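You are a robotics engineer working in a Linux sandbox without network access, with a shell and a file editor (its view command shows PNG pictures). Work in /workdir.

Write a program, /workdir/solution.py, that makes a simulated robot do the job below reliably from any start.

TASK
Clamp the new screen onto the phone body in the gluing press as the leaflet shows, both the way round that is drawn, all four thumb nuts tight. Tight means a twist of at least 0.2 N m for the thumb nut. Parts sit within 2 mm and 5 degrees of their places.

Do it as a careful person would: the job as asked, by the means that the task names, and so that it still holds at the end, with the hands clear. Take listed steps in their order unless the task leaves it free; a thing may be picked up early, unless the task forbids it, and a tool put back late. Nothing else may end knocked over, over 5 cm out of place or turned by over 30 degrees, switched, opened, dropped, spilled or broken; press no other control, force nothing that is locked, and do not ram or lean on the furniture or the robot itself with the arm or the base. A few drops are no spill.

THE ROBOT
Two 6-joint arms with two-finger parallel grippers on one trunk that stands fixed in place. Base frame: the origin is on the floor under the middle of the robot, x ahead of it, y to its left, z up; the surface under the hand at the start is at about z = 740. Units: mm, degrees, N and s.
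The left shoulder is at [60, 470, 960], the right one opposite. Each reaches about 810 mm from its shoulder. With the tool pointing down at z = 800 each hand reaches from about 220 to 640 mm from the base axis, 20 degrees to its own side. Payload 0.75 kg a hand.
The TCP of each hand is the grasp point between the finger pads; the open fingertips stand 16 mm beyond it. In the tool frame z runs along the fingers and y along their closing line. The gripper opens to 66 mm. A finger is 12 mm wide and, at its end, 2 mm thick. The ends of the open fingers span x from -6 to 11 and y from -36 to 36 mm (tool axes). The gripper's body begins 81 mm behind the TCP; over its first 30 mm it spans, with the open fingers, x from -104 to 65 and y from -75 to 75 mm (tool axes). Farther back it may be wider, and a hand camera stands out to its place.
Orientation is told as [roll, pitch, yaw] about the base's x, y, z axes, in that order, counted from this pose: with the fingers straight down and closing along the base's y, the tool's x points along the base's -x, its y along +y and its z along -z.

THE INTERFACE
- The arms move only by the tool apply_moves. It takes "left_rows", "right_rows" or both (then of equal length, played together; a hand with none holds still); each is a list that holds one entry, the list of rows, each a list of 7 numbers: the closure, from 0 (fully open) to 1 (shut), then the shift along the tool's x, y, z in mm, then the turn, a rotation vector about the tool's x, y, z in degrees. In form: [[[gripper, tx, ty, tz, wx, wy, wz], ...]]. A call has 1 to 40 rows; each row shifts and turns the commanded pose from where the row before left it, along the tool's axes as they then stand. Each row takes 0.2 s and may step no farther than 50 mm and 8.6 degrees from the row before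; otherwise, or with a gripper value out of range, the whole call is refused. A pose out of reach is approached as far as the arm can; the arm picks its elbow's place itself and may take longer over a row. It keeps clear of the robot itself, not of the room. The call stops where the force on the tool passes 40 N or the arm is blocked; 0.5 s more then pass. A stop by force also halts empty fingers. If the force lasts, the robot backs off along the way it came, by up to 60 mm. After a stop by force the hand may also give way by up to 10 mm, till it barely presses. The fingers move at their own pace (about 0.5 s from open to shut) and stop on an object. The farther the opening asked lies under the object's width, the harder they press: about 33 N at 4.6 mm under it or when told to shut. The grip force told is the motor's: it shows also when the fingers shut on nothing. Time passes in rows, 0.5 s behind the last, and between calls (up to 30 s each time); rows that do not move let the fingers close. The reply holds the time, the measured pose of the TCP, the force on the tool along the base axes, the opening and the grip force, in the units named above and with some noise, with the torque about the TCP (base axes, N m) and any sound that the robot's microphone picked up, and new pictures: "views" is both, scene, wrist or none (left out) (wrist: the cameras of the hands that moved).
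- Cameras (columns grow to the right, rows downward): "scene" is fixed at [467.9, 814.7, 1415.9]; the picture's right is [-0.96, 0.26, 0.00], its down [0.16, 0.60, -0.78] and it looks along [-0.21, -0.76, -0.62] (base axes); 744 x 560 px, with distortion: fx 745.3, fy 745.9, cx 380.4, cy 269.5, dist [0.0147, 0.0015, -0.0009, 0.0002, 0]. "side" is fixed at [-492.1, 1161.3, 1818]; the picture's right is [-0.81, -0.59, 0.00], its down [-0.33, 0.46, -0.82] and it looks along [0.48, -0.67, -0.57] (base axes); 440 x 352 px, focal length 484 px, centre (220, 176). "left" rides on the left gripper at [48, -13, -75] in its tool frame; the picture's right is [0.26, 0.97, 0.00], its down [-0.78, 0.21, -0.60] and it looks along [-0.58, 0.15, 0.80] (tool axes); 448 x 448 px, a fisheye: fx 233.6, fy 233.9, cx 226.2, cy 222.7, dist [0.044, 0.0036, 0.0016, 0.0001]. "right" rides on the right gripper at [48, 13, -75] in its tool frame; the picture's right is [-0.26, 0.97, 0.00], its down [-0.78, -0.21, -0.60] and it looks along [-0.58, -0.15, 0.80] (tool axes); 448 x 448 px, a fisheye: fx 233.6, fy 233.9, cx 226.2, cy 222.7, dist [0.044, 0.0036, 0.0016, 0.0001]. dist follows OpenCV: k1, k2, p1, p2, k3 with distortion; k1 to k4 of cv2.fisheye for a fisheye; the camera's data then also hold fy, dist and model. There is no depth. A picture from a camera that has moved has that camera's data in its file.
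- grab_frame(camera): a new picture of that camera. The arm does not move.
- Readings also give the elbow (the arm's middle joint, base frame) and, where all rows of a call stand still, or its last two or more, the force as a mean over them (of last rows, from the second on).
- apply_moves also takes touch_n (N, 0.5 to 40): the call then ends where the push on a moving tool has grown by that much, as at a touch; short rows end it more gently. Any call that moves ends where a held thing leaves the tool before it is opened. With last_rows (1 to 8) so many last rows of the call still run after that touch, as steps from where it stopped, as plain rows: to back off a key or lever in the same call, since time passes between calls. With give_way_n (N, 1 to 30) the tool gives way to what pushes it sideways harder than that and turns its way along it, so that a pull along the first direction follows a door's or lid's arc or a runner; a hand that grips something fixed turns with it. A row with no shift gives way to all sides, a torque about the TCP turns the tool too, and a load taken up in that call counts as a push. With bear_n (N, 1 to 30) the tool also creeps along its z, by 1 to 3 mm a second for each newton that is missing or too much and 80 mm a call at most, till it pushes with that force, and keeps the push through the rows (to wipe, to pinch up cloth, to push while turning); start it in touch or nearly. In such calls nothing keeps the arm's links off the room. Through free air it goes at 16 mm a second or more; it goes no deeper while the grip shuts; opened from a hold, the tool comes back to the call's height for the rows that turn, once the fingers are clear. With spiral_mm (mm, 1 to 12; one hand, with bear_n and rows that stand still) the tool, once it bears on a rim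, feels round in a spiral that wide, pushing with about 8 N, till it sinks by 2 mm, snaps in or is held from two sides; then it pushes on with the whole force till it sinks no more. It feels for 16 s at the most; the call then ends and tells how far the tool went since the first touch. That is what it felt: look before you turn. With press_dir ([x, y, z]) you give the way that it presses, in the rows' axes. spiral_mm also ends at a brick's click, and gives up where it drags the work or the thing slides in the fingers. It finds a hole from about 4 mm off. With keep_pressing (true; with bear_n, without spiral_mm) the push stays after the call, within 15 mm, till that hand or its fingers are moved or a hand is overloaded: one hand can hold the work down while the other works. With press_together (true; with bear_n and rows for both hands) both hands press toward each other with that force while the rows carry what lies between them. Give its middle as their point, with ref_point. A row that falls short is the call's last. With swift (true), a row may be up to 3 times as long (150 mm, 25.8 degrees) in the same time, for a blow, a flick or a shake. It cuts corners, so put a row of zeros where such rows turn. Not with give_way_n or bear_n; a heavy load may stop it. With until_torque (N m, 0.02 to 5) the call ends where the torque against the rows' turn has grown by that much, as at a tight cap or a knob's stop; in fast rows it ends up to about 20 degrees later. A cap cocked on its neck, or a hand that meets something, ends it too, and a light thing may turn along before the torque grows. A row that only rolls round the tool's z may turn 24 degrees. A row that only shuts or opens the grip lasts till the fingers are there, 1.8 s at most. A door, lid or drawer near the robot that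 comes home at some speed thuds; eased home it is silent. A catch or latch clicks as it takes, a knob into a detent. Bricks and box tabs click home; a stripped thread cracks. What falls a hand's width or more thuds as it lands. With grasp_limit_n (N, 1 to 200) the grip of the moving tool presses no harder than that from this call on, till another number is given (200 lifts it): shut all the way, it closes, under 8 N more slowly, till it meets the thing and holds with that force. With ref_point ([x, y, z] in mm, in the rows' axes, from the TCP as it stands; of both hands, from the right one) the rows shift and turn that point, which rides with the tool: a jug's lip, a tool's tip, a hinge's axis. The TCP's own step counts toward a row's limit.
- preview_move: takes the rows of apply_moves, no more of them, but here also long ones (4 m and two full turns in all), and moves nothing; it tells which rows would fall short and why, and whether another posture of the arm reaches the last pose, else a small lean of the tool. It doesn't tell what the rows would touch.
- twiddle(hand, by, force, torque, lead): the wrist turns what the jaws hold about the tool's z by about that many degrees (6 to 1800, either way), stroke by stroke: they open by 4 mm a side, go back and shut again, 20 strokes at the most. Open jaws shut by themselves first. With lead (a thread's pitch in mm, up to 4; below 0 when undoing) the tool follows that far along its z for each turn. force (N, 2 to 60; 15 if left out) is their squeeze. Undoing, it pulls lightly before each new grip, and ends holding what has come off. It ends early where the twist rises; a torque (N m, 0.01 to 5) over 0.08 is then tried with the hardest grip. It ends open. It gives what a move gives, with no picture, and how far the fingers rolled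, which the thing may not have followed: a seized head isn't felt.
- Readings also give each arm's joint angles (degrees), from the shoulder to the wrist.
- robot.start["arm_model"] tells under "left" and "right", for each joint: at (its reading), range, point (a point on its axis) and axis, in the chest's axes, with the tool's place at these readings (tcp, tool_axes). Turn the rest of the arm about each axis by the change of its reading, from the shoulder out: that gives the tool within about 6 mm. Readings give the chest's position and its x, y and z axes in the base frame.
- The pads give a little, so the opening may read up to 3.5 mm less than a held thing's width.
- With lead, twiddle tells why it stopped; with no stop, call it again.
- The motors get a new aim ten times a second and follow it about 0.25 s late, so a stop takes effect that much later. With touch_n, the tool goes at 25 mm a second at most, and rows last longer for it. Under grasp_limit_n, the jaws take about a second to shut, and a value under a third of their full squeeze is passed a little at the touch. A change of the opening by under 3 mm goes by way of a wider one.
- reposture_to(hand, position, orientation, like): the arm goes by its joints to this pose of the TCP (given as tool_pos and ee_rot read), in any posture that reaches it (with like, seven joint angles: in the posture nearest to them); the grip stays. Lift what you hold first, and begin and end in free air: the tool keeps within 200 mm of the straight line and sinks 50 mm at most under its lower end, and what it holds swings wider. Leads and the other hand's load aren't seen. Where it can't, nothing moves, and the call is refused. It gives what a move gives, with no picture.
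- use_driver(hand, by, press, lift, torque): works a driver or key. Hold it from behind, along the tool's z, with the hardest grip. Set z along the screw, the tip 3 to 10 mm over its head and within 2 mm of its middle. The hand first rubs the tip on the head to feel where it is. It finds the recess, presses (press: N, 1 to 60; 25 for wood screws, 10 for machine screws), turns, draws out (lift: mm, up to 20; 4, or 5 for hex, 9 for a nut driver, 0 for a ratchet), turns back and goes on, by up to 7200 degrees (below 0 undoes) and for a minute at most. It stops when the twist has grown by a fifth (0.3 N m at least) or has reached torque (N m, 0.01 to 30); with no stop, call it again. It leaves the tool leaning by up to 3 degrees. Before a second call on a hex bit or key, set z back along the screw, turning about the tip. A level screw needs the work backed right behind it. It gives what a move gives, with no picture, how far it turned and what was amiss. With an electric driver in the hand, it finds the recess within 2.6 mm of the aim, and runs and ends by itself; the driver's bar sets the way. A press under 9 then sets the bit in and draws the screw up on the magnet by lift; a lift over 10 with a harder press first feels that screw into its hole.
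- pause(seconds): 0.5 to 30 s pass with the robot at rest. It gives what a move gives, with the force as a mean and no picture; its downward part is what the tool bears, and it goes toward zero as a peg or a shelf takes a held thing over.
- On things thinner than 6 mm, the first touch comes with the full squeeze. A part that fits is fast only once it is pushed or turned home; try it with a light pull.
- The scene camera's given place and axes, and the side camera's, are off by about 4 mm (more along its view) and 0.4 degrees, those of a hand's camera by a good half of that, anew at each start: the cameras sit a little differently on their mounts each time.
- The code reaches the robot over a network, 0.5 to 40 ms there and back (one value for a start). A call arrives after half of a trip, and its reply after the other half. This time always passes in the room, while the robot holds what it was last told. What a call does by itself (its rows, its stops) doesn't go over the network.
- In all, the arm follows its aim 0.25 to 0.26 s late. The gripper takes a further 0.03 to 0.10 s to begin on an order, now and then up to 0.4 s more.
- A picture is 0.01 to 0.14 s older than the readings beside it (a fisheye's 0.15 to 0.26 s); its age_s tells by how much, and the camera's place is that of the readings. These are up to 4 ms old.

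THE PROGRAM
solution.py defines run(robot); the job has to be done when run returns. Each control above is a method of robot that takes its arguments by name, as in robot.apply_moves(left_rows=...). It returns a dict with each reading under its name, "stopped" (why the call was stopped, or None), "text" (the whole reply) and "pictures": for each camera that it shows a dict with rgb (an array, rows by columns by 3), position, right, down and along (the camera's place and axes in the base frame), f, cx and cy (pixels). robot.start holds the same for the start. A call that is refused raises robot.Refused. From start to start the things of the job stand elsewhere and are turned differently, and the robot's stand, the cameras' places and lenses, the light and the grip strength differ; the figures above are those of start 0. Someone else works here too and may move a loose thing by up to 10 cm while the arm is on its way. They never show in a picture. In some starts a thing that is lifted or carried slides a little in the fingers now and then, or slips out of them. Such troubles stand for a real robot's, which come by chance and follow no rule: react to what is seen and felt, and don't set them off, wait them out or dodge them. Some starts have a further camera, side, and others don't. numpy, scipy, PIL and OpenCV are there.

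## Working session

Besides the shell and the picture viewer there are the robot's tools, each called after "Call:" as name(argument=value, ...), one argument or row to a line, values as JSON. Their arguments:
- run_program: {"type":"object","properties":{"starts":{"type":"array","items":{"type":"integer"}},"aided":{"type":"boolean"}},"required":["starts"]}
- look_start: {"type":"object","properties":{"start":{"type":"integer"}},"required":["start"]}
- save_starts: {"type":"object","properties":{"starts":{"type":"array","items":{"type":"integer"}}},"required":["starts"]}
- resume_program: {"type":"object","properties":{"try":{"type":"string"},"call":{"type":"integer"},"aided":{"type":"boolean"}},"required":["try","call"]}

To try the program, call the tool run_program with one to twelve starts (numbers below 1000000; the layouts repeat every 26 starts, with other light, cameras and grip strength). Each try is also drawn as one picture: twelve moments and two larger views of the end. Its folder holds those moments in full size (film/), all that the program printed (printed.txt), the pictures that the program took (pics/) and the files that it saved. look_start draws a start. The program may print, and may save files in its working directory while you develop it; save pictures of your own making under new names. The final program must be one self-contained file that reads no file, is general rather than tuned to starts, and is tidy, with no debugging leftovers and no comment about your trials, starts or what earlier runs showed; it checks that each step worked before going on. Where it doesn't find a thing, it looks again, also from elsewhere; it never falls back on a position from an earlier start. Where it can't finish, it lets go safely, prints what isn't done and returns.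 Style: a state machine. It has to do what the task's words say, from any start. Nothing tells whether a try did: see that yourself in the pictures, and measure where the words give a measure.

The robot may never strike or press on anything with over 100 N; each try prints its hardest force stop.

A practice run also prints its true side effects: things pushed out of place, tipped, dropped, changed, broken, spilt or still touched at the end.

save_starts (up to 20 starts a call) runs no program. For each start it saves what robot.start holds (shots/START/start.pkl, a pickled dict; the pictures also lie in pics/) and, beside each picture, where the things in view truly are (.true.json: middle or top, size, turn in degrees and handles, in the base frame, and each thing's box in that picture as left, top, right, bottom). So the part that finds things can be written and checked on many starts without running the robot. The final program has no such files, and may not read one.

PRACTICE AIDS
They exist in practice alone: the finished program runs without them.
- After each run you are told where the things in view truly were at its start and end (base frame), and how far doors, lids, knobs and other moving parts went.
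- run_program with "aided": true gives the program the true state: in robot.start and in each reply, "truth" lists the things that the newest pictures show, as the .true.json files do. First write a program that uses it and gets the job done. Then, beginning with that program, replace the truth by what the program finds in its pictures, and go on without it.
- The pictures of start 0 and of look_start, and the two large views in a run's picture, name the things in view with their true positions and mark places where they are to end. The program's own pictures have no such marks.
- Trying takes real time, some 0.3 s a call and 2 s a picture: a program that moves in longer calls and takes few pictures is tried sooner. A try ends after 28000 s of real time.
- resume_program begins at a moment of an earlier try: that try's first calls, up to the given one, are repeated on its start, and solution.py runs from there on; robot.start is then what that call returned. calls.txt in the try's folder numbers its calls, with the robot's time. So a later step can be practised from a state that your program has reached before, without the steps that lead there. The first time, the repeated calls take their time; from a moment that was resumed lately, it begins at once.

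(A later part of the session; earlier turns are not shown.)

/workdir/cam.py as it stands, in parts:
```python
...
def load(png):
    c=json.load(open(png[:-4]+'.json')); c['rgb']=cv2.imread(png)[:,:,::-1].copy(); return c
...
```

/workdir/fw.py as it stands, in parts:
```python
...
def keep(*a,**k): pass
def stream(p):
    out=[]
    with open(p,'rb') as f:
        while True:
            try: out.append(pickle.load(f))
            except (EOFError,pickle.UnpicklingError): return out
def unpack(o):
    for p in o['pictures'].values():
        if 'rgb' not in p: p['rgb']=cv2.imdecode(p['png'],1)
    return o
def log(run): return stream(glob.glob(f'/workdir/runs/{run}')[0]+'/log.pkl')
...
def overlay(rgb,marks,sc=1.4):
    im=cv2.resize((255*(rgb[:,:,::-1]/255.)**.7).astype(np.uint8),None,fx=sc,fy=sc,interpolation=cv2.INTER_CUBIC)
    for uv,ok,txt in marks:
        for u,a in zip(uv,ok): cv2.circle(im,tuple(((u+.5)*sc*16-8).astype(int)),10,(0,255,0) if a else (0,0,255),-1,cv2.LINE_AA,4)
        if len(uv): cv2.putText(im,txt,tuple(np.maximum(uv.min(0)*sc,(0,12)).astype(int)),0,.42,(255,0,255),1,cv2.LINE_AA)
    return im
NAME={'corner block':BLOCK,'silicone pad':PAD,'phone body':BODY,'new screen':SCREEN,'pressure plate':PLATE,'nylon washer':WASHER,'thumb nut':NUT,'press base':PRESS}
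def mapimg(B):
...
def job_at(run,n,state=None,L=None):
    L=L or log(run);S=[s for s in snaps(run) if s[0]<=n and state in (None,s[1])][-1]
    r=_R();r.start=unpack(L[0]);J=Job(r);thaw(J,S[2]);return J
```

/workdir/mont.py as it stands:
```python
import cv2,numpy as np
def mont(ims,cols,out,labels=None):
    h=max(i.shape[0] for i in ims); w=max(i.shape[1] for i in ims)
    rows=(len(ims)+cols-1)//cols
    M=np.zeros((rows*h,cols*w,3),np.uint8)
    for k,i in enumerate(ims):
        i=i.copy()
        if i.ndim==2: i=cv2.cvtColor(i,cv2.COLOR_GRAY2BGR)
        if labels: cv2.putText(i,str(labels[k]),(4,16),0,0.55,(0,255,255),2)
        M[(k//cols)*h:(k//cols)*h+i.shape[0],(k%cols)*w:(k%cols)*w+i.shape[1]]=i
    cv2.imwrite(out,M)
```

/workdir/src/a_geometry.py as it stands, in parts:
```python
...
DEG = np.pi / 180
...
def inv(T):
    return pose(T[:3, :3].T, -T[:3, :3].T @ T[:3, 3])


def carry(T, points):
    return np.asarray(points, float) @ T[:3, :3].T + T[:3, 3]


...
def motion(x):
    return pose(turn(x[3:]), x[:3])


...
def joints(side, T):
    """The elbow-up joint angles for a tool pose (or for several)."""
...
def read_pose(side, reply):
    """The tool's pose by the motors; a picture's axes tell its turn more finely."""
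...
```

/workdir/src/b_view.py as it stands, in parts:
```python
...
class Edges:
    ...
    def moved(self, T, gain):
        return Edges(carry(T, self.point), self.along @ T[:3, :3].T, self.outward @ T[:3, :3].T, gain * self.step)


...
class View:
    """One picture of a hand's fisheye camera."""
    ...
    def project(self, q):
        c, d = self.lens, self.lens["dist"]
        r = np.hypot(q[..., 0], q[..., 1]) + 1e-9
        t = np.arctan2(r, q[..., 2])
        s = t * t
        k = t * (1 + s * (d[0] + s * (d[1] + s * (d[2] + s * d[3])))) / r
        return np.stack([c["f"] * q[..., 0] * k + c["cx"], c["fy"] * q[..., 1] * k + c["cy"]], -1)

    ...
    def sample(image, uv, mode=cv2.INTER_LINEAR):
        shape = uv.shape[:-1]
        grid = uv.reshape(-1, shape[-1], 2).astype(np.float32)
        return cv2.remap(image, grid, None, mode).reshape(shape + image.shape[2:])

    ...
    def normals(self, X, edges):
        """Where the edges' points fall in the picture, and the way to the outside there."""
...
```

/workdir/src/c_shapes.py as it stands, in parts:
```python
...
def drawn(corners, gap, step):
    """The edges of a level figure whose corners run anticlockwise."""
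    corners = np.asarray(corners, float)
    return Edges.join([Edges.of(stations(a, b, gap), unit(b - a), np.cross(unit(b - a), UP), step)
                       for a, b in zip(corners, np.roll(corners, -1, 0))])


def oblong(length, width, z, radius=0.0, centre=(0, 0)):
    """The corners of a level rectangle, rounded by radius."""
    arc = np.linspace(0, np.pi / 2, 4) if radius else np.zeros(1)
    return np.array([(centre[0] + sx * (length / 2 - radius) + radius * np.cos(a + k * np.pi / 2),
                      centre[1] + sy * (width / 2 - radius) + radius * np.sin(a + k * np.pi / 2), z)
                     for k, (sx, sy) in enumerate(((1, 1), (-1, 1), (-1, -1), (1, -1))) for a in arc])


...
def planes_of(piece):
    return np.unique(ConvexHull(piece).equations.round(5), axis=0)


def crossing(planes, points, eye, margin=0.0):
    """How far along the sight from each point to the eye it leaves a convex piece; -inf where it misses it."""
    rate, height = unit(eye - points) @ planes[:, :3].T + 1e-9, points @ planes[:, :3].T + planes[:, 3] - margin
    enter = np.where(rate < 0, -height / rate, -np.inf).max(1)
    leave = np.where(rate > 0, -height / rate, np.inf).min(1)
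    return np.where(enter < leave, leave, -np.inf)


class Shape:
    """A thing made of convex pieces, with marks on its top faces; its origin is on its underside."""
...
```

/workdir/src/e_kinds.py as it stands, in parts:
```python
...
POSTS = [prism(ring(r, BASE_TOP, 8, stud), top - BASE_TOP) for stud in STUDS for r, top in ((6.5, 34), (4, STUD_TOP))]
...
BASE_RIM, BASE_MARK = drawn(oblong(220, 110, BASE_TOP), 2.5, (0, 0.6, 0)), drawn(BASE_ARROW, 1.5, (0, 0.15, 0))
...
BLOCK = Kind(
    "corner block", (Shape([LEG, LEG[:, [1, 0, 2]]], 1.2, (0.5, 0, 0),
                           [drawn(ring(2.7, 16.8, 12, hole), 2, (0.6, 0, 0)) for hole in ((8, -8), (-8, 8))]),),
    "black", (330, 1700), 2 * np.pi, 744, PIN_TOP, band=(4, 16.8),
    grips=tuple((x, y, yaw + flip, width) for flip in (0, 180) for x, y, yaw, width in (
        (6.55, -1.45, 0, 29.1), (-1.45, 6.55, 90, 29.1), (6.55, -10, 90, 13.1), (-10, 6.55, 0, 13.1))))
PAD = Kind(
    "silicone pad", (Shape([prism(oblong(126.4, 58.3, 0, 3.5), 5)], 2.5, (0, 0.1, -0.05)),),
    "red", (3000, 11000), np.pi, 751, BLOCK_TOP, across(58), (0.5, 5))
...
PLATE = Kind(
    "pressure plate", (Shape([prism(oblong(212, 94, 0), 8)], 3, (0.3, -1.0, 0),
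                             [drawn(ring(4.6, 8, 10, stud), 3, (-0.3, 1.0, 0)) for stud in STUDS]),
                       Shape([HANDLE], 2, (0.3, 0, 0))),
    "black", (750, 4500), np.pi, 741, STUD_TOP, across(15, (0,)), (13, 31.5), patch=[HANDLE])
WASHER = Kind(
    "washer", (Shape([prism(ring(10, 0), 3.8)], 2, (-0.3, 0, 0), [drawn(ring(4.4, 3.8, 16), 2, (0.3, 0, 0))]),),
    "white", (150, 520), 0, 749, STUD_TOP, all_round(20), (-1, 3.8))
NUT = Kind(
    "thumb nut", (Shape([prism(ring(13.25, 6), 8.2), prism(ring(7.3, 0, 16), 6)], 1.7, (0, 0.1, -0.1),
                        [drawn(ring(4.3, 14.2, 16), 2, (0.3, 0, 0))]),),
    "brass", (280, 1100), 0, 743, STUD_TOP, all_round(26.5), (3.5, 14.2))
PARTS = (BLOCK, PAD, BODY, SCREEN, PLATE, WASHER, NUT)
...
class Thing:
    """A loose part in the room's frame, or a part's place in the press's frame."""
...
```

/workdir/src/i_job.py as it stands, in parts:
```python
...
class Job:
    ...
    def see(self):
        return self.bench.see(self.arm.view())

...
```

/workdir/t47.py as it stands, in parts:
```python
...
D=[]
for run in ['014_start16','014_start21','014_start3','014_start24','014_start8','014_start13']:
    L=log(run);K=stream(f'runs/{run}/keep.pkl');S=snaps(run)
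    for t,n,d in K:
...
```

```bash
cd /workdir && cat > t48.py <<'E'
exec(open('fw.py').read())
D=pickle.load(open('glass.pkl','rb'))
KN={k.name:k for k in PARTS}
def parts_of(placed,eye):
    solids=[(None,planes_of(post)) for post in POSTS]
    solids+=[(t,planes_of(carry(t.pose,piece))) for t in placed for piece in (t.kind.patch if t.kind is PLATE else t.kind.pieces)]
    plate=[t for t in placed if t.kind is PLATE][0]
    pane=planes_of(carry(plate.pose,PLATE.pieces[0]))
    P=[]
    thr=crossing(pane,BASE_RIM.point,eye,1.5)<0
    thr2=crossing(pane,BASE_RIM.point,eye,-1.5)>0
    P+=[('rim',None,BASE_RIM[thr]),('rimglass',None,BASE_RIM[thr2]),('arrow',None,BASE_MARK)]
    pads=[t for t in placed if t.kind is PAD]
    if len(pads)>1:
        P.append(('padtop',pads[-1],drawn(oblong(126.4,58.3,5,3.5),2.5,(0,0,0)).moved(pads[-1].pose,1)))
        P.append(('pad',pads[-1],PAD(carry(inv(pads[-1].pose),eye)).moved(pads[-1].pose,1)))
    for t in placed:
        e=carry(inv(t.pose),eye)
        if t.kind is BLOCK:
            E=Shape(BLOCK.pieces,1.5,0)(e).moved(t.pose,1)
            P.append(('block',t,E[crossing(pane,E.point,eye,-1.5)>0]))
        if t.kind is WASHER: P.append(('washer',t,Shape(WASHER.pieces,2,0)(e).moved(t.pose,1)))
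        if t.kind is PLATE:
            E=Shape(PLATE.pieces[:1],3,0)(e).moved(t.pose,1)
            # over base or over table
            q=E.point+(E.point-eye)*((E.point[:,2]-14)/(eye[2]-E.point[:,2]))[:,None]
            ob=(np.abs(q[:,0])<108)&(np.abs(q[:,1])<53);ot=(np.abs(q[:,0])>112)|(np.abs(q[:,1])>57)
            P.append(('plate/base',t,E[ob]));P.append(('plate/table',t,E[ot]))
            P.append(('handle',t,PLATE.shapes[1](e).moved(t.pose,1)))
    return [(n,p[np.all([crossing(pl,p.point,eye,1.0)<3.5 for t,pl in solids if t is None or t is not o],0)]) for n,o,p in P if len(p.point)]
if __name__=='__main__':
  from collections import defaultdict
  R=defaultdict(list)
  for d in D:
    if d['run'][9:] not in('16','21','3'): continue
    v=View(d['side'],unpack(d['reply']));v.free=d['free']
    placed=[Thing(KN[n],T) for n,T in d['placed']]
    X=d['X'];eye=inv(X)[:3,3]
    for name,E in parts_of(placed,eye):
        if len(E.point)<4: continue
        E=E[v.sample(v.free,v.project(carry(X,E.point)),cv2.INTER_NEAREST)>0]
        if len(E.point)<6: continue
        uv,n=v.normals(X,E)
        k=np.arange(-4,4.1,.5)
        grid=uv[:,None]+n[:,None]*k[:,None]
        rgb=v.sample(v.rgb,grid,cv2.INTER_CUBIC)
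        tint=100*rgb/np.maximum(rgb.mean(1,keepdims=True),6)
        col=np.dstack([rgb@(1,2,1)/10.2,tint@(-1,1,0),tint@(0,1,-1)])
        g=(col[:,4:]-col[:,:-4])/2
        R[name].append((d['run'],d['side'],g))
  for name,rows in R.items():
    print('==',name,len(rows))
    for run in sorted({r[:2] for r in rows}):
        g=np.concatenate([r[2] for r in rows if r[:2]==run])
        c=g[:,4:9]; best=c[np.arange(len(c)),np.linalg.norm(c,axis=2).argmax(1)]
        m=np.median(g,0)
        j=np.linalg.norm(m,axis=1).argmax()
        print('  ',run,len(g),'peak at %.1f'%((j-6)/2),m[j],'| 25/50/75 L',np.percentile(best[:,0],[15,50,85]),'a',np.percentile(best[:,1],[15,50,85]),'b',np.percentile(best[:,2],[15,50,85]))
E
python t48.py
```

```text
== rim 55
   ('014_start16', 'left') 332 peak at -0.5 [-2.01  3.07  0.76] | 25/50/75 L [-6.   -2.09 -0.11] a [2.35 3.11 3.9 ] b [-1.77  0.87  2.54]
   ('014_start16', 'right') 819 peak at -1.0 [-8.32  1.47  5.62] | 25/50/75 L [-14.32  -8.35  -4.13] a [0.89 1.55 3.21] b [1.9  5.59 7.74]
   ('014_start21', 'left') 405 peak at 0.0 [-2.54  3.39 -0.34] | 25/50/75 L [-11.27  -3.16   0.2 ] a [1.63 3.38 4.12] b [-2.05 -0.24  1.1 ]
   ('014_start21', 'right') 522 peak at -3.0 [ 0.77  0.06 -0.12] | 25/50/75 L [-6.34  0.52  9.25] a [-0.07  0.37  3.15] b [-1.22 -0.17  1.12]
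   ('014_start3', 'left') 1199 peak at 1.0 [-3.62  3.03 -0.71] | 25/50/75 L [-7.86 -0.08  6.5 ] a [2.23 3.5  4.27] b [-3.62 -1.34  0.56]
   ('014_start3', 'right') 766 peak at 0.0 [ 0.02  3.35 -0.4 ] | 25/50/75 L [-2.9   2.01  6.54] a [0.8  3.26 4.83] b [-3.41 -0.44  1.81]
== rimglass 35
   ('014_start16', 'left') 235 peak at 0.0 [0.46 1.62 0.18] | 25/50/75 L [-3.66  0.75  1.96] a [0.51 1.62 2.23] b [-0.44  0.22  1.91]
   ('014_start16', 'right') 417 peak at -0.5 [-5.34  1.34  2.22] | 25/50/75 L [-7.48 -5.53  1.57] a [0.59 1.35 1.96] b [0.25 2.3  2.8 ]
   ('014_start21', 'left') 94 peak at 0.0 [ 3.01  1.66 -0.12] | 25/50/75 L [2.29 3.02 6.11] a [1.26 1.66 1.93] b [-0.41 -0.13  0.19]
   ('014_start21', 'right') 164 peak at 0.0 [ 2.45  1.54 -0.  ] | 25/50/75 L [-0.16  2.54  4.71] a [1.32 1.55 1.85] b [-0.45  0.03  0.38]
   ('014_start3', 'left') 442 peak at -0.5 [ 1.25  1.8  -0.2 ] | 25/50/75 L [-0.11  1.38  3.16] a [1.18 1.9  2.55] b [-0.78 -0.27  0.45]
   ('014_start3', 'right') 20 peak at -1.5 [ 0.27  3.68 -0.28] | 25/50/75 L [-0.19  0.45  1.79] a [1.02 3.61 5.78] b [-0.72 -0.5   0.03]
== padtop 47
   ('014_start16', 'left') 415 peak at 0.0 [-0.51  5.93 -0.57] | 25/50/75 L [-1.62 -0.09  2.26] a [5.12 6.37 7.4 ] b [-1.18 -0.6   0.03]
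   ('014_start16', 'right') 842 peak at -0.5 [-0.64  4.89 -0.3 ] | 25/50/75 L [-2.1  -0.72  3.87] a [2.09 5.08 6.99] b [-1.69 -0.31  0.31]
   ('014_start21', 'left') 230 peak at 0.0 [-1.4   5.55 -0.5 ] | 25/50/75 L [-2.32 -0.72  1.97] a [4.57 5.69 6.61] b [-0.81 -0.49 -0.08]
   ('014_start21', 'right') 304 peak at 0.0 [-0.73  5.45 -0.36] | 25/50/75 L [-2.61 -1.17  2.13] a [4.41 5.61 6.47] b [-0.84 -0.41  0.02]
   ('014_start3', 'left') 1010 peak at 0.0 [-1.32  5.75 -0.52] | 25/50/75 L [-2.16 -0.94  1.55] a [4.81 6.06 7.03] b [-1.02 -0.61 -0.16]
   ('014_start3', 'right') 491 peak at 0.0 [-0.91  4.24 -0.59] | 25/50/75 L [-2.3  -1.08  4.04] a [2.96 4.65 6.14] b [-1.32 -0.51  0.2 ]
== pad 48
   ('014_start16', 'left') 431 peak at -0.5 [ 0.84  5.88 -0.64] | 25/50/75 L [-1.46  0.59  2.27] a [4.71 6.35 7.4 ] b [-1.19 -0.64  0.01]
   ('014_start16', 'right') 873 peak at -1.0 [ 0.02  3.75 -0.25] | 25/50/75 L [-1.4  -0.15  3.8 ] a [1.64 3.81 6.96] b [-1.69 -0.29  0.4 ]
   ('014_start21', 'left') 240 peak at 0.0 [-0.01  5.19 -0.14] | 25/50/75 L [-2.28  0.41  4.88] a [3.16 5.3  6.6 ] b [-0.65 -0.25  0.12]
   ('014_start21', 'right') 295 peak at -0.5 [ 0.54  5.2  -0.19] | 25/50/75 L [-2.09  0.29  2.26] a [4.1  5.64 6.43] b [-0.75 -0.27  0.18]
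   ('014_start3', 'left') 1029 peak at -0.5 [ 0.92  5.88 -0.53] | 25/50/75 L [-1.96  0.65  3.57] a [4.95 6.05 7.03] b [-1.02 -0.56 -0.04]
   ('014_start3', 'right') 400 peak at -0.5 [ 1.1   4.77 -0.41] | 25/50/75 L [-0.98  0.51  5.23] a [0.61 4.88 6.1 ] b [-1.45 -0.39  0.72]
== block 135
   ('014_start16', 'left') 974 peak at 0.0 [ 1.61  0.44 -0.23] | 25/50/75 L [0.33 1.83 5.89] a [-0.68  0.51  1.19] b [-1.87 -0.2   0.61]
   ('014_start16', 'right') 1529 peak at 0.5 [ 2.86  0.46 -0.31] | 25/50/75 L [0.19 3.79 7.76] a [-0.35  0.41  1.16] b [-1.7  -0.43  0.62]
   ('014_start21', 'left') 531 peak at 0.0 [1.92 0.22 0.15] | 25/50/75 L [0.64 2.03 5.18] a [-0.86  0.25  1.37] b [-0.28  0.13  0.73]
   ('014_start21', 'right') 735 peak at 0.5 [1.75 0.33 0.26] | 25/50/75 L [-0.05  2.32  8.3 ] a [-2.01  0.27  1.48] b [-0.18  0.34  0.81]
   ('014_start3', 'left') 2102 peak at 0.0 [1.51 0.27 0.17] | 25/50/75 L [0.42 1.64 4.82] a [-1.2   0.29  1.83] b [-0.53  0.22  0.88]
   ('014_start3', 'right') 721 peak at -1.0 [ 0.77  0.53 -0.14] | 25/50/75 L [-0.22  0.78  5.75] a [-1.03  0.42  3.36] b [-1.24 -0.17  0.73]
== plate/base 53
   ('014_start16', 'left') 190 peak at -0.5 [-0.74 -3.37 -0.47] | 25/50/75 L [-1.73 -0.83  2.84] a [-4.03 -3.48 -1.32] b [-2.01 -0.46  1.96]
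   ('014_start16', 'right') 543 peak at 0.5 [ 0.37 -2.25 -1.55] | 25/50/75 L [-7.83  0.19  6.7 ] a [-3.66 -2.46 -0.07] b [-2.81 -1.46  1.39]
   ('014_start21', 'left') 220 peak at 1.0 [-2.82 -2.08 -0.43] | 25/50/75 L [-10.8   -2.95  -0.98] a [-4.23 -2.75 -0.38] b [-1.71  0.42  2.31]
   ('014_start21', 'right') 266 peak at 0.0 [-0.92 -3.17 -0.18] | 25/50/75 L [-6.69 -2.56  1.93] a [-3.87 -2.92 -1.46] b [-1.22 -0.18  1.43]
   ('014_start3', 'left') 733 peak at 0.0 [-4.22 -3.3   1.  ] | 25/50/75 L [-9.7  -4.33 -1.95] a [-4.65 -3.42 -1.35] b [-0.39  1.03  2.73]
   ('014_start3', 'right') 380 peak at 0.0 [-4.37 -2.7   0.73] | 25/50/75 L [-8.07 -5.27 -1.35] a [-5.69 -2.91 -1.26] b [-0.22  1.1   7.08]
== plate/table 51
   ('014_start16', 'left') 222 peak at 0.0 [ 2.44 -1.94  0.25] | 25/50/75 L [-1.16  2.44  3.47] a [-2.57 -2.03 -1.4 ] b [-0.27  0.26  0.87]
   ('014_start16', 'right') 529 peak at -0.5 [ 3.17 -2.73  0.12] | 25/50/75 L [-0.78  3.47  5.07] a [-3.46 -2.91 -1.3 ] b [-0.4   0.03  0.63]
   ('014_start21', 'left') 192 peak at 0.0 [ 2.68 -3.09  0.61] | 25/50/75 L [ 0.74  4.33 11.73] a [-4.   -3.09 -1.94] b [-0.51  0.56  1.13]
   ('014_start21', 'right') 299 peak at 0.0 [ 4.54 -3.02  0.5 ] | 25/50/75 L [1.89 4.87 6.84] a [-3.95 -3.03 -1.97] b [-0.11  0.45  1.16]
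   ('014_start3', 'left') 845 peak at 0.0 [ 1.69 -2.81  0.05] | 25/50/75 L [-1.71  2.26  8.06] a [-4.45 -2.88 -1.38] b [-0.88 -0.1   0.97]
   ('014_start3', 'right') 548 peak at 0.0 [ 0.36 -2.21 -0.61] | 25/50/75 L [-3.3   1.49  6.19] a [-3.81 -2.14  0.75] b [-1.5  -0.63  0.57]
== handle 36
   ('014_start16', 'left') 304 peak at 0.0 [ 7.3   2.04 -1.04] | 25/50/75 L [7.   7.54 8.86] a [-0.58  2.3   4.77] b [-2.3  -1.22 -0.42]
   ('014_start16', 'right') 783 peak at -0.5 [ 8.71  3.26 -1.65] | 25/50/75 L [ 6.25  9.25 10.17] a [1.71 3.36 4.33] b [-2.92 -1.84  0.99]
   ('014_start21', 'left') 134 peak at 0.0 [13.83  1.44  0.09] | 25/50/75 L [12.81 14.36 27.63] a [-0.66  1.72  2.8 ] b [-0.54  0.13  0.89]
   ('014_start21', 'right') 300 peak at -0.5 [12.51  1.76 -0.46] | 25/50/75 L [11.07 13.31 16.36] a [-0.79  1.8   3.6 ] b [-1.7  -0.6   0.22]
   ('014_start3', 'left') 877 peak at -0.5 [10.38  2.92 -0.65] | 25/50/75 L [ 9.08 10.99 13.09] a [1.32 3.34 4.65] b [-1.9  -0.89  0.09]
   ('014_start3', 'right') 432 peak at -0.5 [ 9.01  1.23 -0.6 ] | 25/50/75 L [ 2.88  9.11 13.59] a [-0.75  1.15  2.95] b [-2.06 -0.67  0.47]
== washer 27
   ('014_start16', 'left') 33 peak at 0.0 [-6.8   3.1  -0.53] | 25/50/75 L [-10.48  -7.36  -2.25] a [1.4  3.34 4.35] b [-2.24 -0.38  0.87]
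   ('014_start16', 'right') 318 peak at -0.5 [-0.54  4.15 -2.24] | 25/50/75 L [-6.22 -1.57  6.29] a [0.96 4.74 5.86] b [-4.41 -2.44 -0.18]
   ('014_start21', 'left') 26 peak at 0.0 [-3.35  3.88 -1.43] | 25/50/75 L [-15.15  -3.67   0.07] a [0.54 4.17 4.83] b [-3.24 -1.49 -0.36]
   ('014_start21', 'right') 72 peak at -0.5 [-12.67   3.77  -0.51] | 25/50/75 L [-19.05 -16.36 -12.7 ] a [3.29 4.56 6.49] b [-1.74 -0.69 -0.01]
== arrow 25
   ('014_start16', 'left') 227 peak at 0.0 [ 1.03  6.73 -3.22] | 25/50/75 L [-0.28  1.05  2.2 ] a [3.85 6.89 7.68] b [-4.09 -3.37 -1.18]
   ('014_start16', 'right') 97 peak at 0.0 [ 6.91  5.27 -2.8 ] | 25/50/75 L [6.82 7.1  7.49] a [4.72 5.31 5.62] b [-3.09 -2.82 -2.51]
   ('014_start21', 'left') 83 peak at 0.0 [-0.21  5.41 -1.57] | 25/50/75 L [-1.59 -0.15  0.34] a [3.15 5.77 6.44] b [-2.07 -1.67 -0.52]
   ('014_start3', 'left') 330 peak at 0.0 [-0.33  7.07 -2.31] | 25/50/75 L [-1.3  -0.31  0.29] a [5.31 7.27 8.29] b [-3.82 -2.37 -1.54]
```

```bash
cd /workdir && cat > t49.py <<'E'
exec(open('fw.py').read())
from collections import defaultdict
R=defaultdict(list)
def prof(v,X,E):
    E=E[v.sample(v.free,v.project(carry(X,E.point)),cv2.INTER_NEAREST)>0]
    if len(E.point)<4: return np.zeros((0,13,3))
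    uv,n=v.normals(X,E);k=np.arange(-4,4.1,.5)
    rgb=v.sample(v.rgb,uv[:,None]+n[:,None]*k[:,None],cv2.INTER_CUBIC)
    tint=100*rgb/np.maximum(rgb.mean(1,keepdims=True),6)
    col=np.dstack([rgb@(1,2,1)/10.2,tint@(-1,1,0),tint@(0,1,-1)])
    return (col[:,4:]-col[:,:-4])/2
ims=defaultdict(list)
for run in ['014_start16','014_start21','014_start3','014_start24','014_start8','014_start13']:
    L=log(run);K=stream(f'runs/{run}/keep.pkl');J=job_at(run,100,None,L)
    for t,n,d in K:
        if t!='trace' or d['kind'] not in('washer','thumb nut') or d['what']=='find': continue
        kind=WASHER if d['kind']=='washer' else NUT
        v=J.bench.see(View(d['side'],unpack(L[n])));X=d['X'];eye=inv(X)[:3,3]
        R[d['kind'],d['what'],'out'].append(prof(v,X,Shape(kind.pieces,2,0)(eye)))
        R[d['kind'],d['what'],'hole'].append(prof(v,X,kind.shapes[0].marks[0]))
        c=v.project(carry(X,(0,0,3))).astype(int)
        im=cv2.copyMakeBorder(overlay(v.lens['rgb'],[(*d['marks'],'')],2),80,80,80,80,0)[c[1]*2:c[1]*2+160,c[0]*2:c[0]*2+160].copy()
        cv2.putText(im,'%s %d %.2f'%(run[9:],n,d['share']),(2,12),0,.4,(0,255,255));ims[d['kind'],d['what']].append(im)
for k,g in R.items():
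    g=np.concatenate(g);c=g[:,4:9]; best=c[np.arange(len(c)),np.linalg.norm(c,axis=2).argmax(1)]
    print(k,len(g),'L',np.percentile(best[:,0],[15,50,85]),'a',np.percentile(best[:,1],[15,50,85]),'b',np.percentile(best[:,2],[15,50,85]))
a=ims['washer','hold'][::2][:32]+ims['washer','check'][:16]+ims['washer','follow'][:16]
while len(a)%8: a.append(a[0]*0)
cv2.imwrite('v/s.png',np.vstack([np.hstack(a[i:i+8]) for i in range(0,len(a),8)]))
E
python t49.py
```

```text
('washer', 'follow', 'out') 734 L [-13.55 -10.04  -6.89] a [1.25 1.92 2.95] b [-4.27 -2.83  0.22]
('washer', 'follow', 'hole') 423 L [10.69 15.55 21.03] a [-1.81 -0.85 -0.08] b [-1.95  0.39  2.22]
('washer', 'hold', 'out') 912 L [-8.96 -1.38  2.09] a [-0.35  1.56  4.06] b [-3.89 -0.8   1.12]
('washer', 'hold', 'hole') 928 L [-1.73  2.46  8.06] a [-3.54 -1.1   0.22] b [-1.59  0.46  4.35]
('washer', 'check', 'out') 448 L [-11.43  -7.7   -3.64] a [3.56 4.43 5.24] b [-2.41 -0.87  0.15]
('washer', 'check', 'hole') 256 L [-3.93  2.69 10.01] a [-0.66 -0.15  0.23] b [-2.83 -0.73  1.21]
('thumb nut', 'follow', 'out') 168 L [-3.88 -0.62  2.45] a [4.83 7.47 9.65] b [-23.29 -18.52 -12.62]
('thumb nut', 'follow', 'hole') 48 L [ 5.57  8.61 11.97] a [-2.53  1.51  6.01] b [-26.73 -13.49   7.87]
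('thumb nut', 'hold', 'out') 548 L [ 0.27  6.88 14.12] a [3.45 6.75 9.63] b [-17.56 -14.51  -9.15]
('thumb nut', 'hold', 'hole') 272 L [ 7.57 14.88 22.25] a [0.54 4.22 7.66] b [-24.24 -17.05  -8.29]
('thumb nut', 'check', 'out') 275 L [-16.48   7.68  14.65] a [ 1.47  6.95 10.33] b [-15.99 -11.4   -3.21]
('thumb nut', 'check', 'hole') 80 L [15.78 21.03 24.45] a [4.04 6.32 7.7 ] b [-22.3  -18.71 -12.51]Traceback (most recent call last):
  File "/workdir/t49.py", line 29, in <module>
    cv2.imwrite('v/s.png',np.vstack([np.hstack(a[i:i+8]) for i in range(0,len(a),8)]))
                          ~~~~~~~~~^^^^^^^^^^^^^^^^^^^^^^^^^^^^^^^^^^^^^^^^^^^^^^^^^^
    return _nx.concatenate(arrs, 0, dtype=dtype, casting=casting)
           ~~~~~~~~~~~~~~~^^^^^^^^^^^^^^^^^^^^^^^^^^^^^^^^^^^^^^^
ValueError: all the input array dimensions except for the concatenation axis must match exactly, but along dimension 1, the array at index 0 has size 1280 and the array at index 7 has size 1250
```

View /workdir/v/s.png

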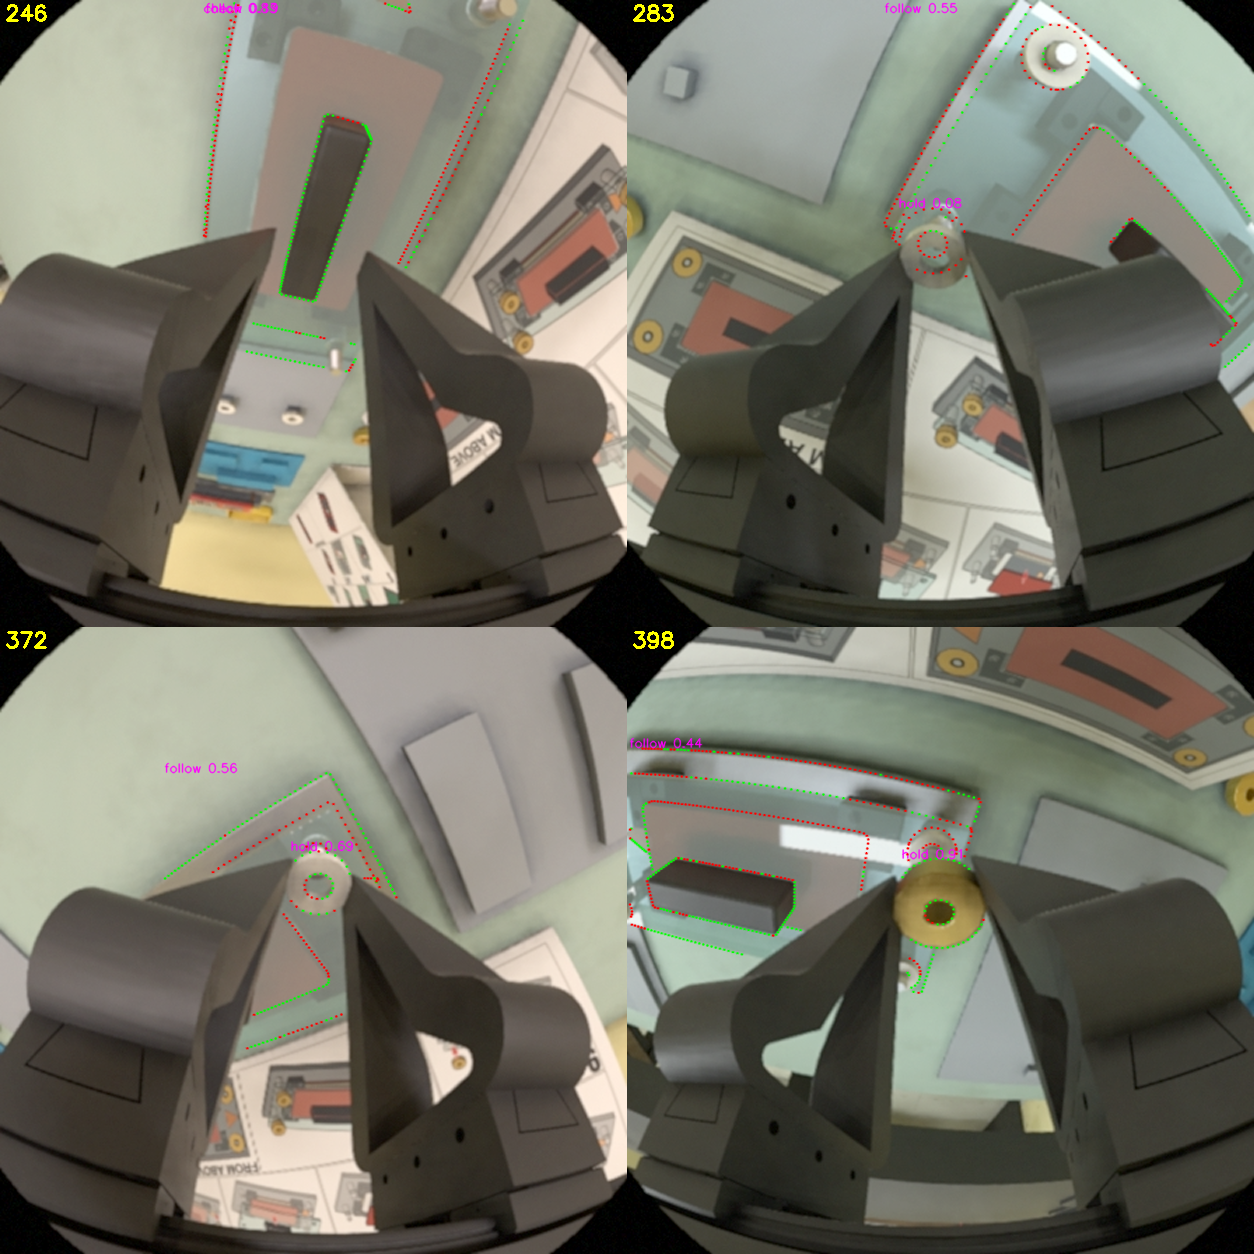

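```bash
cd /workdir && sed -i 's/c=v.project(carry(X,(0,0,3))).astype(int)/c=np.clip(v.project(carry(X,(0,0,3))).astype(int),0,440)/' t49.py && python t49.py >/dev/null
```

```text
(no output)
```

View /workdir/v/s.png

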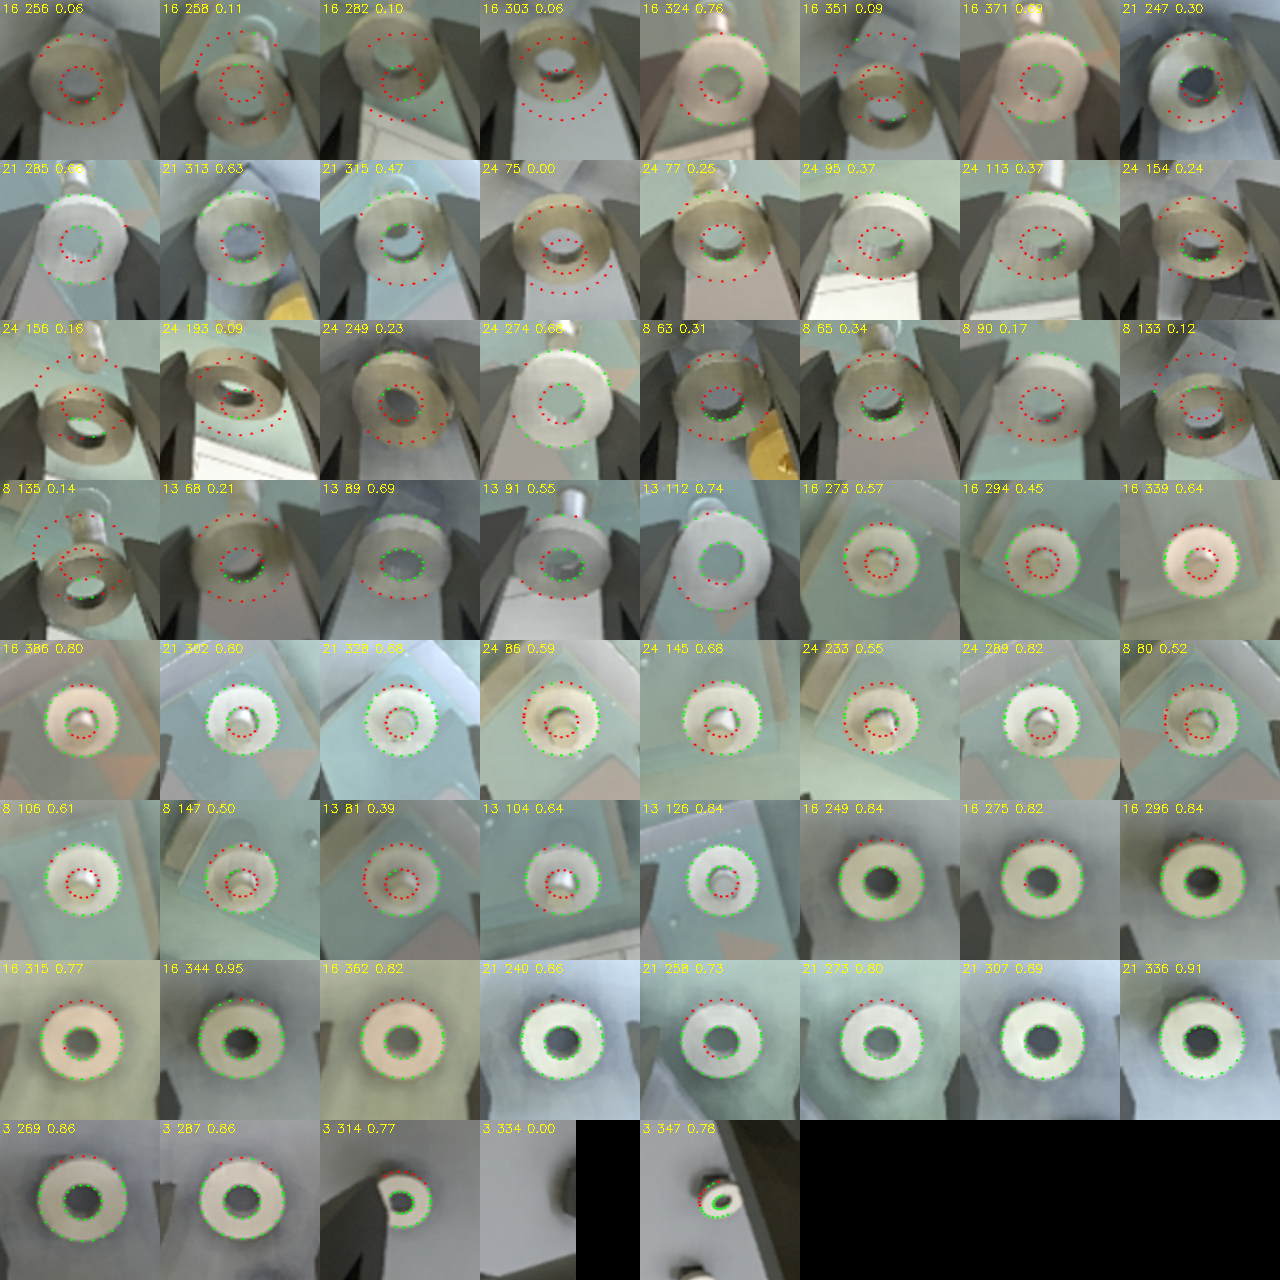

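```bash
cd /workdir && cat > t50.py <<'E'
exec(open('fw.py').read())
import os
for run in sorted(os.listdir('runs')):
    if not os.path.exists(f'runs/{run}/log.pkl') or run<'009': continue
    L=log(run)
    for n,o in enumerate(L):
        if o.get('stopped'):
            name,kw=o['call']
            if name!='apply_moves': continue
            side='left' if 'left_rows' in kw else 'right'
            C=read_pose(side,dict(o,pictures={}))
            print(run,n,o['stopped'][:110],o[side+'_contact_force'])
            for m in range(n+1,min(n+5,len(L))):
                name,kw=L[m]['call']
                if name=='reposture_to' or L[m].get('stopped'): break
                if side+'_rows' not in kw: continue
                for r in kw[side+'_rows'][0]: C=C@motion(np.r_[r[1:4],np.array(r[4:])*DEG])
                R=read_pose(side,dict(L[m],pictures={}))
                print('     ',m,(joints(side,C)-joints(side,R))/DEG,R[:3,3],L[m][side+'_contact_force'])
E
python t50.py | head -90
```

```text
011_start16 195 stopped in row 2 (left hand): the held thing left the tool; the commanded pose is now the measured one [-1.2, 0.1, 0.3]
      196 [ 0.05 -1.65 -0.34 -0.    0.01  0.31] [458.9  13.5 840.7] [1.1, -0.9, -2.5]
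014_start13 207 stopped in row 4 (right hand): the held thing left the tool; the commanded pose is now the measured one [-0.4, -0.8, 1.3]
      208 [ 0.   -0.02 -0.   -0.    0.02  0.  ] [ 476.5 -114.9  785.1] [-1.0, -1.2, 1.5]
      209 [ 0.02 -0.05  0.03 -0.19  0.01  0.17] [ 476.4 -114.7  785. ] [-0.9, 0.6, 1.0]
      210 [ 0.05 -1.9  -0.34 -0.02  0.03  0.14] [ 480.4 -113.4  827.1] [0.1, -0.1, -2.1]
014_start21 342 stopped in row 1 (right hand): the held thing left the tool; the commanded pose is now the measured one [0.5, -0.3, -0.5]
      343 [0. 0. 0. 0. 0. 0.] [ 295.4 -115.8  773.1] [-1.3, 0.0, -0.2]
      344 [ 0.06 -0.88 -0.63 -0.06  0.55  0.33] [ 297.1 -112.8  817. ] [0.0, -0.6, -1.9]
014_start21 366 stopped in row 4 (right hand): the force on the tool passed its limit at 50 N (the readings are from after the [0.4, -1.1, 4.8]
      367 [ 0.17  0.09 -0.07 -0.21 -0.04  0.25] [ 265.4 -221.5  757.1] [1.7, 1.1, -2.9]
014_start21 368 stopped in row 2 (right hand): the force on the tool passed its limit at 40 N (the readings are from after the [0.3, 0.2, 3.7]
      369 [ 0.34 -0.    0.   -0.31  0.18  0.61] [ 265.2 -217.   757.3] [0.6, -0.2, 0.2]
014_start21 370 stopped in row 2 (right hand): the force on the tool passed its limit at 46 N (the readings are from after the [-3.4, -0.5, 3.3]
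      371 [ 0.14  0.01  0.01 -0.05  0.08  0.38] [ 266.3 -216.5  757.5] [0.5, -0.3, 0.9]
014_start21 372 stopped in row 2 (right hand): the force on the tool passed its limit at 47 N (the readings are from after the [-0.3, 1.4, 6.6]
      373 [ 0.    0.02 -0.   -0.   -0.02  0.  ] [ 266.8 -215.4  758. ] [1.0, -0.6, 5.4]
014_start21 374 stopped in row 2 (right hand): the force on the tool passed its limit at 48 N (the readings are from after the [0.4, 0.0, 5.5]
014_start21 375 stopped in row 2 (right hand): the force on the tool passed its limit at 46 N (the readings are from after the [0.7, 0.6, 5.8]
014_start21 376 stopped in row 2 (right hand): the force on the tool passed its limit at 62 N (the readings are from after the [0.3, 0.1, 5.0]
014_start21 377 stopped in row 2 (right hand): the force on the tool passed its limit at 57 N (the readings are from after the [1.2, 0.2, 5.3]
014_start24 356 stopped in row 14 (left hand): the torque grew by the amount asked; the commanded pose is now the measured one [1.9, -0.2, 0.5]
      357 [-0.01 -1.06 -0.23 -0.46 -0.13  0.68] [395.5 205.  803.3] [1.1, 1.6, -7.8]
      358 [ 0.01 -0.85 -0.2  -0.11  0.01  2.57] [395.7 203.4 804.9] [1.5, -0.2, -2.6]
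      359 [ 0.19 -0.9   0.18 -0.15 -0.17  2.92] [397.6 203.7 812.4] [2.3, -2.9, -1.5]
      360 [ 0.27 -0.87  0.16  0.17 -0.31  2.8 ] [397.7 203.9 812.5] [2.8, -2.6, -1.1]
014_start24 388 stopped in row 1 (left hand): the held thing left the tool; the commanded pose is now the measured one [0.4, -0.8, 0.0]
      389 [-0.07  0.02 -0.05  0.03  0.17 -0.08] [393.2 190.5 812.7] [-0.8, 0.1, -0.1]
      390 [-0.05 -0.87 -0.67 -0.02  0.38  0.05] [395.9 189.3 859.1] [0.0, -0.7, -2.7]
```

```bash
cd /workdir && awk '$1>=335 && $1<=372' runs/014_start21/notes.txt | cut -c1-170; python - <<'E'
exec(open('/workdir/fw.py').read())
L=log('014_start21')
for n in range(362,370):
    o=L[n];print(n,o['call'][0],o['right_tool_pos'],o['right_ee_rot'],o['right_opening'],o['stopped'])
    if 'right_rows' in o['call'][1]: print(np.array(o['call'][1]['right_rows'][0])[:6])
E
```

```text
335 536s    found off by [-1.37  0.75  6.62] lean 0
335 536s plan washer [ 297.94 -106.51  758.58] right cost 0.4 lean 7 width 20 place [92.  34.3]
335 536s STATE grasp
336 538s    follow washer 0.91 40 [-0.44 -0.16  0.45  0.09 -0.16  0.03]
337 538s    aim 0 [ 1.3   3.29  0.    0.93 -0.81 -0.14] height 6.9
338 540s    aim 1 [ 1.6   1.22  0.    0.55 -0.27 -0.22] height 6.2
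339 540s    aim 2 [ 1.15  0.31  0.    0.32 -0.04 -0.32] height 6.2
339 540s    lower: left 6.2 pushed 0.0 [-0.27 -1.86]
340 541s    lower: left 1.3 pushed 0.0 [ 0.56 -0.59]
341 542s    lower: left 0.5 pushed 1.2 [ 0.67 -0.06]
342 544s    stopped stopped in row 1 (right hand): the held thing left the tool; the commanded pose is now the measured one
342 544s TROUBLE the right arm was stopped: stopped in row 1 (right hand): the held thing left the tool; the commanded pose is now the measured one
342 544s STATE recover
345 546s STATE choose
345 546s plan washer [230.29 -98.77 761.35] left cost 0.4 lean 7 width 20 place [-92.   34.3]
345 546s STATE approach
347 554s STATE seek
348 555s    follow press 0.15 9 [-1.21 -0.74  0.14 -0.01  0.06  0.21]
349 557s    follow press 0.00 0 [0. 0. 0. 0. 0. 0.]
350 558s    follow press 0.00 0 [0. 0. 0. 0. 0. 0.]
350 558s STATE choose
350 558s plan washer [ 297.46 -106.73  759.04] right cost 0.4 lean 7 width 20 place [92.  34.3]
350 558s STATE approach
352 562s STATE seek
353 564s    follow press 0.00 0 [0. 0. 0. 0. 0. 0.]
354 566s    follow press 0.36 20 [-3.53 -4.63  0.52 -0.29  0.21  0.61]
355 569s    follow press 0.00 0 [0. 0. 0. 0. 0. 0.]
355 569s STATE choose
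355 569s STATE survey
357 578s    follow press 0.00 0 [0. 0. 0. 0. 0. 0.]
358 584s    follow press 0.40 36 [-0.74 -0.93 -0.03 -0.09 -0.08  0.25]
359 586s    follow press 0.40 31 [-1.24  0.96  1.7   0.29 -0.02  0.3 ]
362 602s    follow press 0.49 127 [ 0.16 -0.66 -1.25 -0.27  0.06 -0.06]
363 606s    follow press 0.00 0 [0. 0. 0. 0. 0. 0.]
364 608s    follow press 0.60 257 [-1.88  0.91 -1.29  0.04 -0.15  0.05]
364 608s loose [('asher', [238.0, -90.0, 754.0], np.float64(1.5)), ('asher', [289.0, -150.0, 749.0], np.float64(1.4)), ('b nut', [367.0, -257.0, 741.0], np.float64(1.7)),
364 608s STATE choose
364 608s plan washer [ 288.67 -150.47  748.87] right cost 0.4 lean 7 width 20 place [92.  34.3]
364 608s STATE approach
365 615s    found off by [ 1.78  2.78 -3.76] lean 0
365 615s plan washer [ 290.45 -147.69  745.12] right cost 0.4 lean 7 width 20 place [92.  34.3]
365 615s STATE grasp
366 618s    stopped stopped in row 4 (right hand): the force on the tool passed its limit at 50 N (the readings are from after the stop); the commanded pose is now the me
366 618s TROUBLE the right arm was stopped: stopped in row 4 (right hand): the force on the tool passed its limit at 50 N (the readings are from after the stop); the comm
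366 618s STATE recover
368 619s    stopped stopped in row 2 (right hand): the force on the tool passed its limit at 40 N (the readings are from after the stop); the commanded pose is now the me
368 619s TROUBLE the right arm was stopped: stopped in row 2 (right hand): the force on the tool passed its limit at 40 N (the readings are from after the stop); the comm
368 619s STATE recover
370 622s    stopped stopped in row 2 (right hand): the force on the tool passed its limit at 46 N (the readings are from after the stop); the commanded pose is now the me
370 622s TROUBLE the right arm was stopped: stopped in row 2 (right hand): the force on the tool passed its limit at 46 N (the readings are from after the stop); the comm
370 622s STATE recover
372 624s    stopped stopped in row 2 (right hand): the force on the tool passed its limit at 47 N (the readings are from after the stop); the commanded pose is now the me
372 624s TROUBLE the right arm was stopped: stopped in row 2 (right hand): the force on the tool passed its limit at 47 N (the readings are from after the stop); the comm
372 624s STATE recover
362 apply_moves [174.0, -145.5, 885.5] [9.3, -11.1, 5.4] 65.8 None
[[  0.   -27.54  21.25   2.36  -0.34   0.13  -1.17]
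 [  0.   -27.98  20.67   2.42  -0.34   0.13  -1.17]
 [  0.   -28.4   20.09   2.48  -0.34   0.13  -1.17]
 [  0.    19.51  15.64   5.96  -0.37  -0.78   0.14]
 [  0.    26.04  19.93   8.07  -0.49  -1.01   0.05]
 [  0.    16.43  10.16  14.46   0.65  -0.04  -0.05]]
363 apply_moves [275.1, -205.0, 906.9] [-0.1, -4.3, 4.5] 65.8 None
[[  0.    10.15 -29.18 -15.23  -0.66   2.13  -0.02]
 [  0.    10.73 -29.   -15.18  -0.66   2.13  -0.02]
 [  0.    11.3  -28.82 -15.1   -0.66   2.13  -0.02]
 [  0.   -27.03   5.47   2.42   2.32   0.11   1.27]
 [  0.   -26.91   6.16   2.13   2.32   0.11   1.27]
 [  0.   -25.28   4.73   2.55   2.24  -0.06   0.19]]
364 apply_moves [416.4, -168.9, 894.6] [8.0, -16.0, 0.0] 65.8 None
[[  0.   -34.29  -7.8   -1.14  -2.38  -2.45  -0.99]
 [  0.   -44.09  12.88  11.62  -1.97  -3.98   2.07]
 [  0.   -41.17  12.56  15.25  -2.05  -3.97   1.71]
 [  0.   -22.47   7.02  10.75  -1.22  -2.3    0.86]
 [  0.     0.     0.     0.    -0.     0.     0.  ]]
365 apply_moves [266.1, -216.5, 787.6] [-1.4, -1.6, 63.9] 65.8 None
[[ 0.   26.99 17.16  6.85 -4.06  5.51 -3.58]
 [ 0.   10.74 -3.38  3.02  0.5   0.68 -4.54]
 [ 0.   14.6  -4.16  4.27  0.77  1.01 -5.91]
 [ 0.   17.61 -3.25  5.51  0.77  1.29 -6.87]
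 [ 0.   23.09 -5.12 15.56  1.52  2.02 -7.56]
 [ 0.   20.24  0.93  7.61  0.49  1.64 -7.55]]
366 apply_moves [265.2, -220.8, 756.8] [-0.6, -1.6, 64.2] 33.0 stopped in row 4 (right hand): the force on the tool passed its limit at 50 N (the readings are from after the stop); the commanded pose is now the measured one
[[  0.5   11.5  -13.15  24.51   1.09   0.68  -1.16]
 [  0.5  -10.32  19.11  10.86  -1.72  -0.49   1.45]
 [  0.5   -6.12  11.78   7.05  -1.1   -0.3    0.94]
 [  0.5    0.    -0.    -0.     0.     0.    -0.  ]]
367 apply_moves [265.4, -221.5, 757.1] [-0.5, -1.6, 64.1] 46.7 None
[[0.3 0.  0.  0.  0.  0.  0. ]]
368 apply_moves [263.7, -216.6, 757.3] [-0.8, -1.4, 63.6] 46.0 stopped in row 2 (right hand): the force on the tool passed its limit at 40 N (the readings are from after the stop); the commanded pose is now the measured one
[[  0.3  -30.06  31.22  18.58   0.65   0.38   2.62]
 [  0.3  -28.72  32.77  18.02   0.65   0.38   2.62]
 [  0.3  -27.3   34.26  17.45   0.65   0.38   2.62]
 [  0.3  -25.82  35.67  16.88   0.65   0.38   2.62]
 [  0.3  -24.26  37.01  16.29   0.65   0.38   2.62]
 [  0.3   -3.54  -0.   -19.16   0.08  -0.04   0.11]]
369 apply_moves [265.2, -217.0, 757.3] [-0.7, -1.6, 63.6] 58.9 None
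[[0.11 0.   0.   0.   0.   0.   0.  ]]
```

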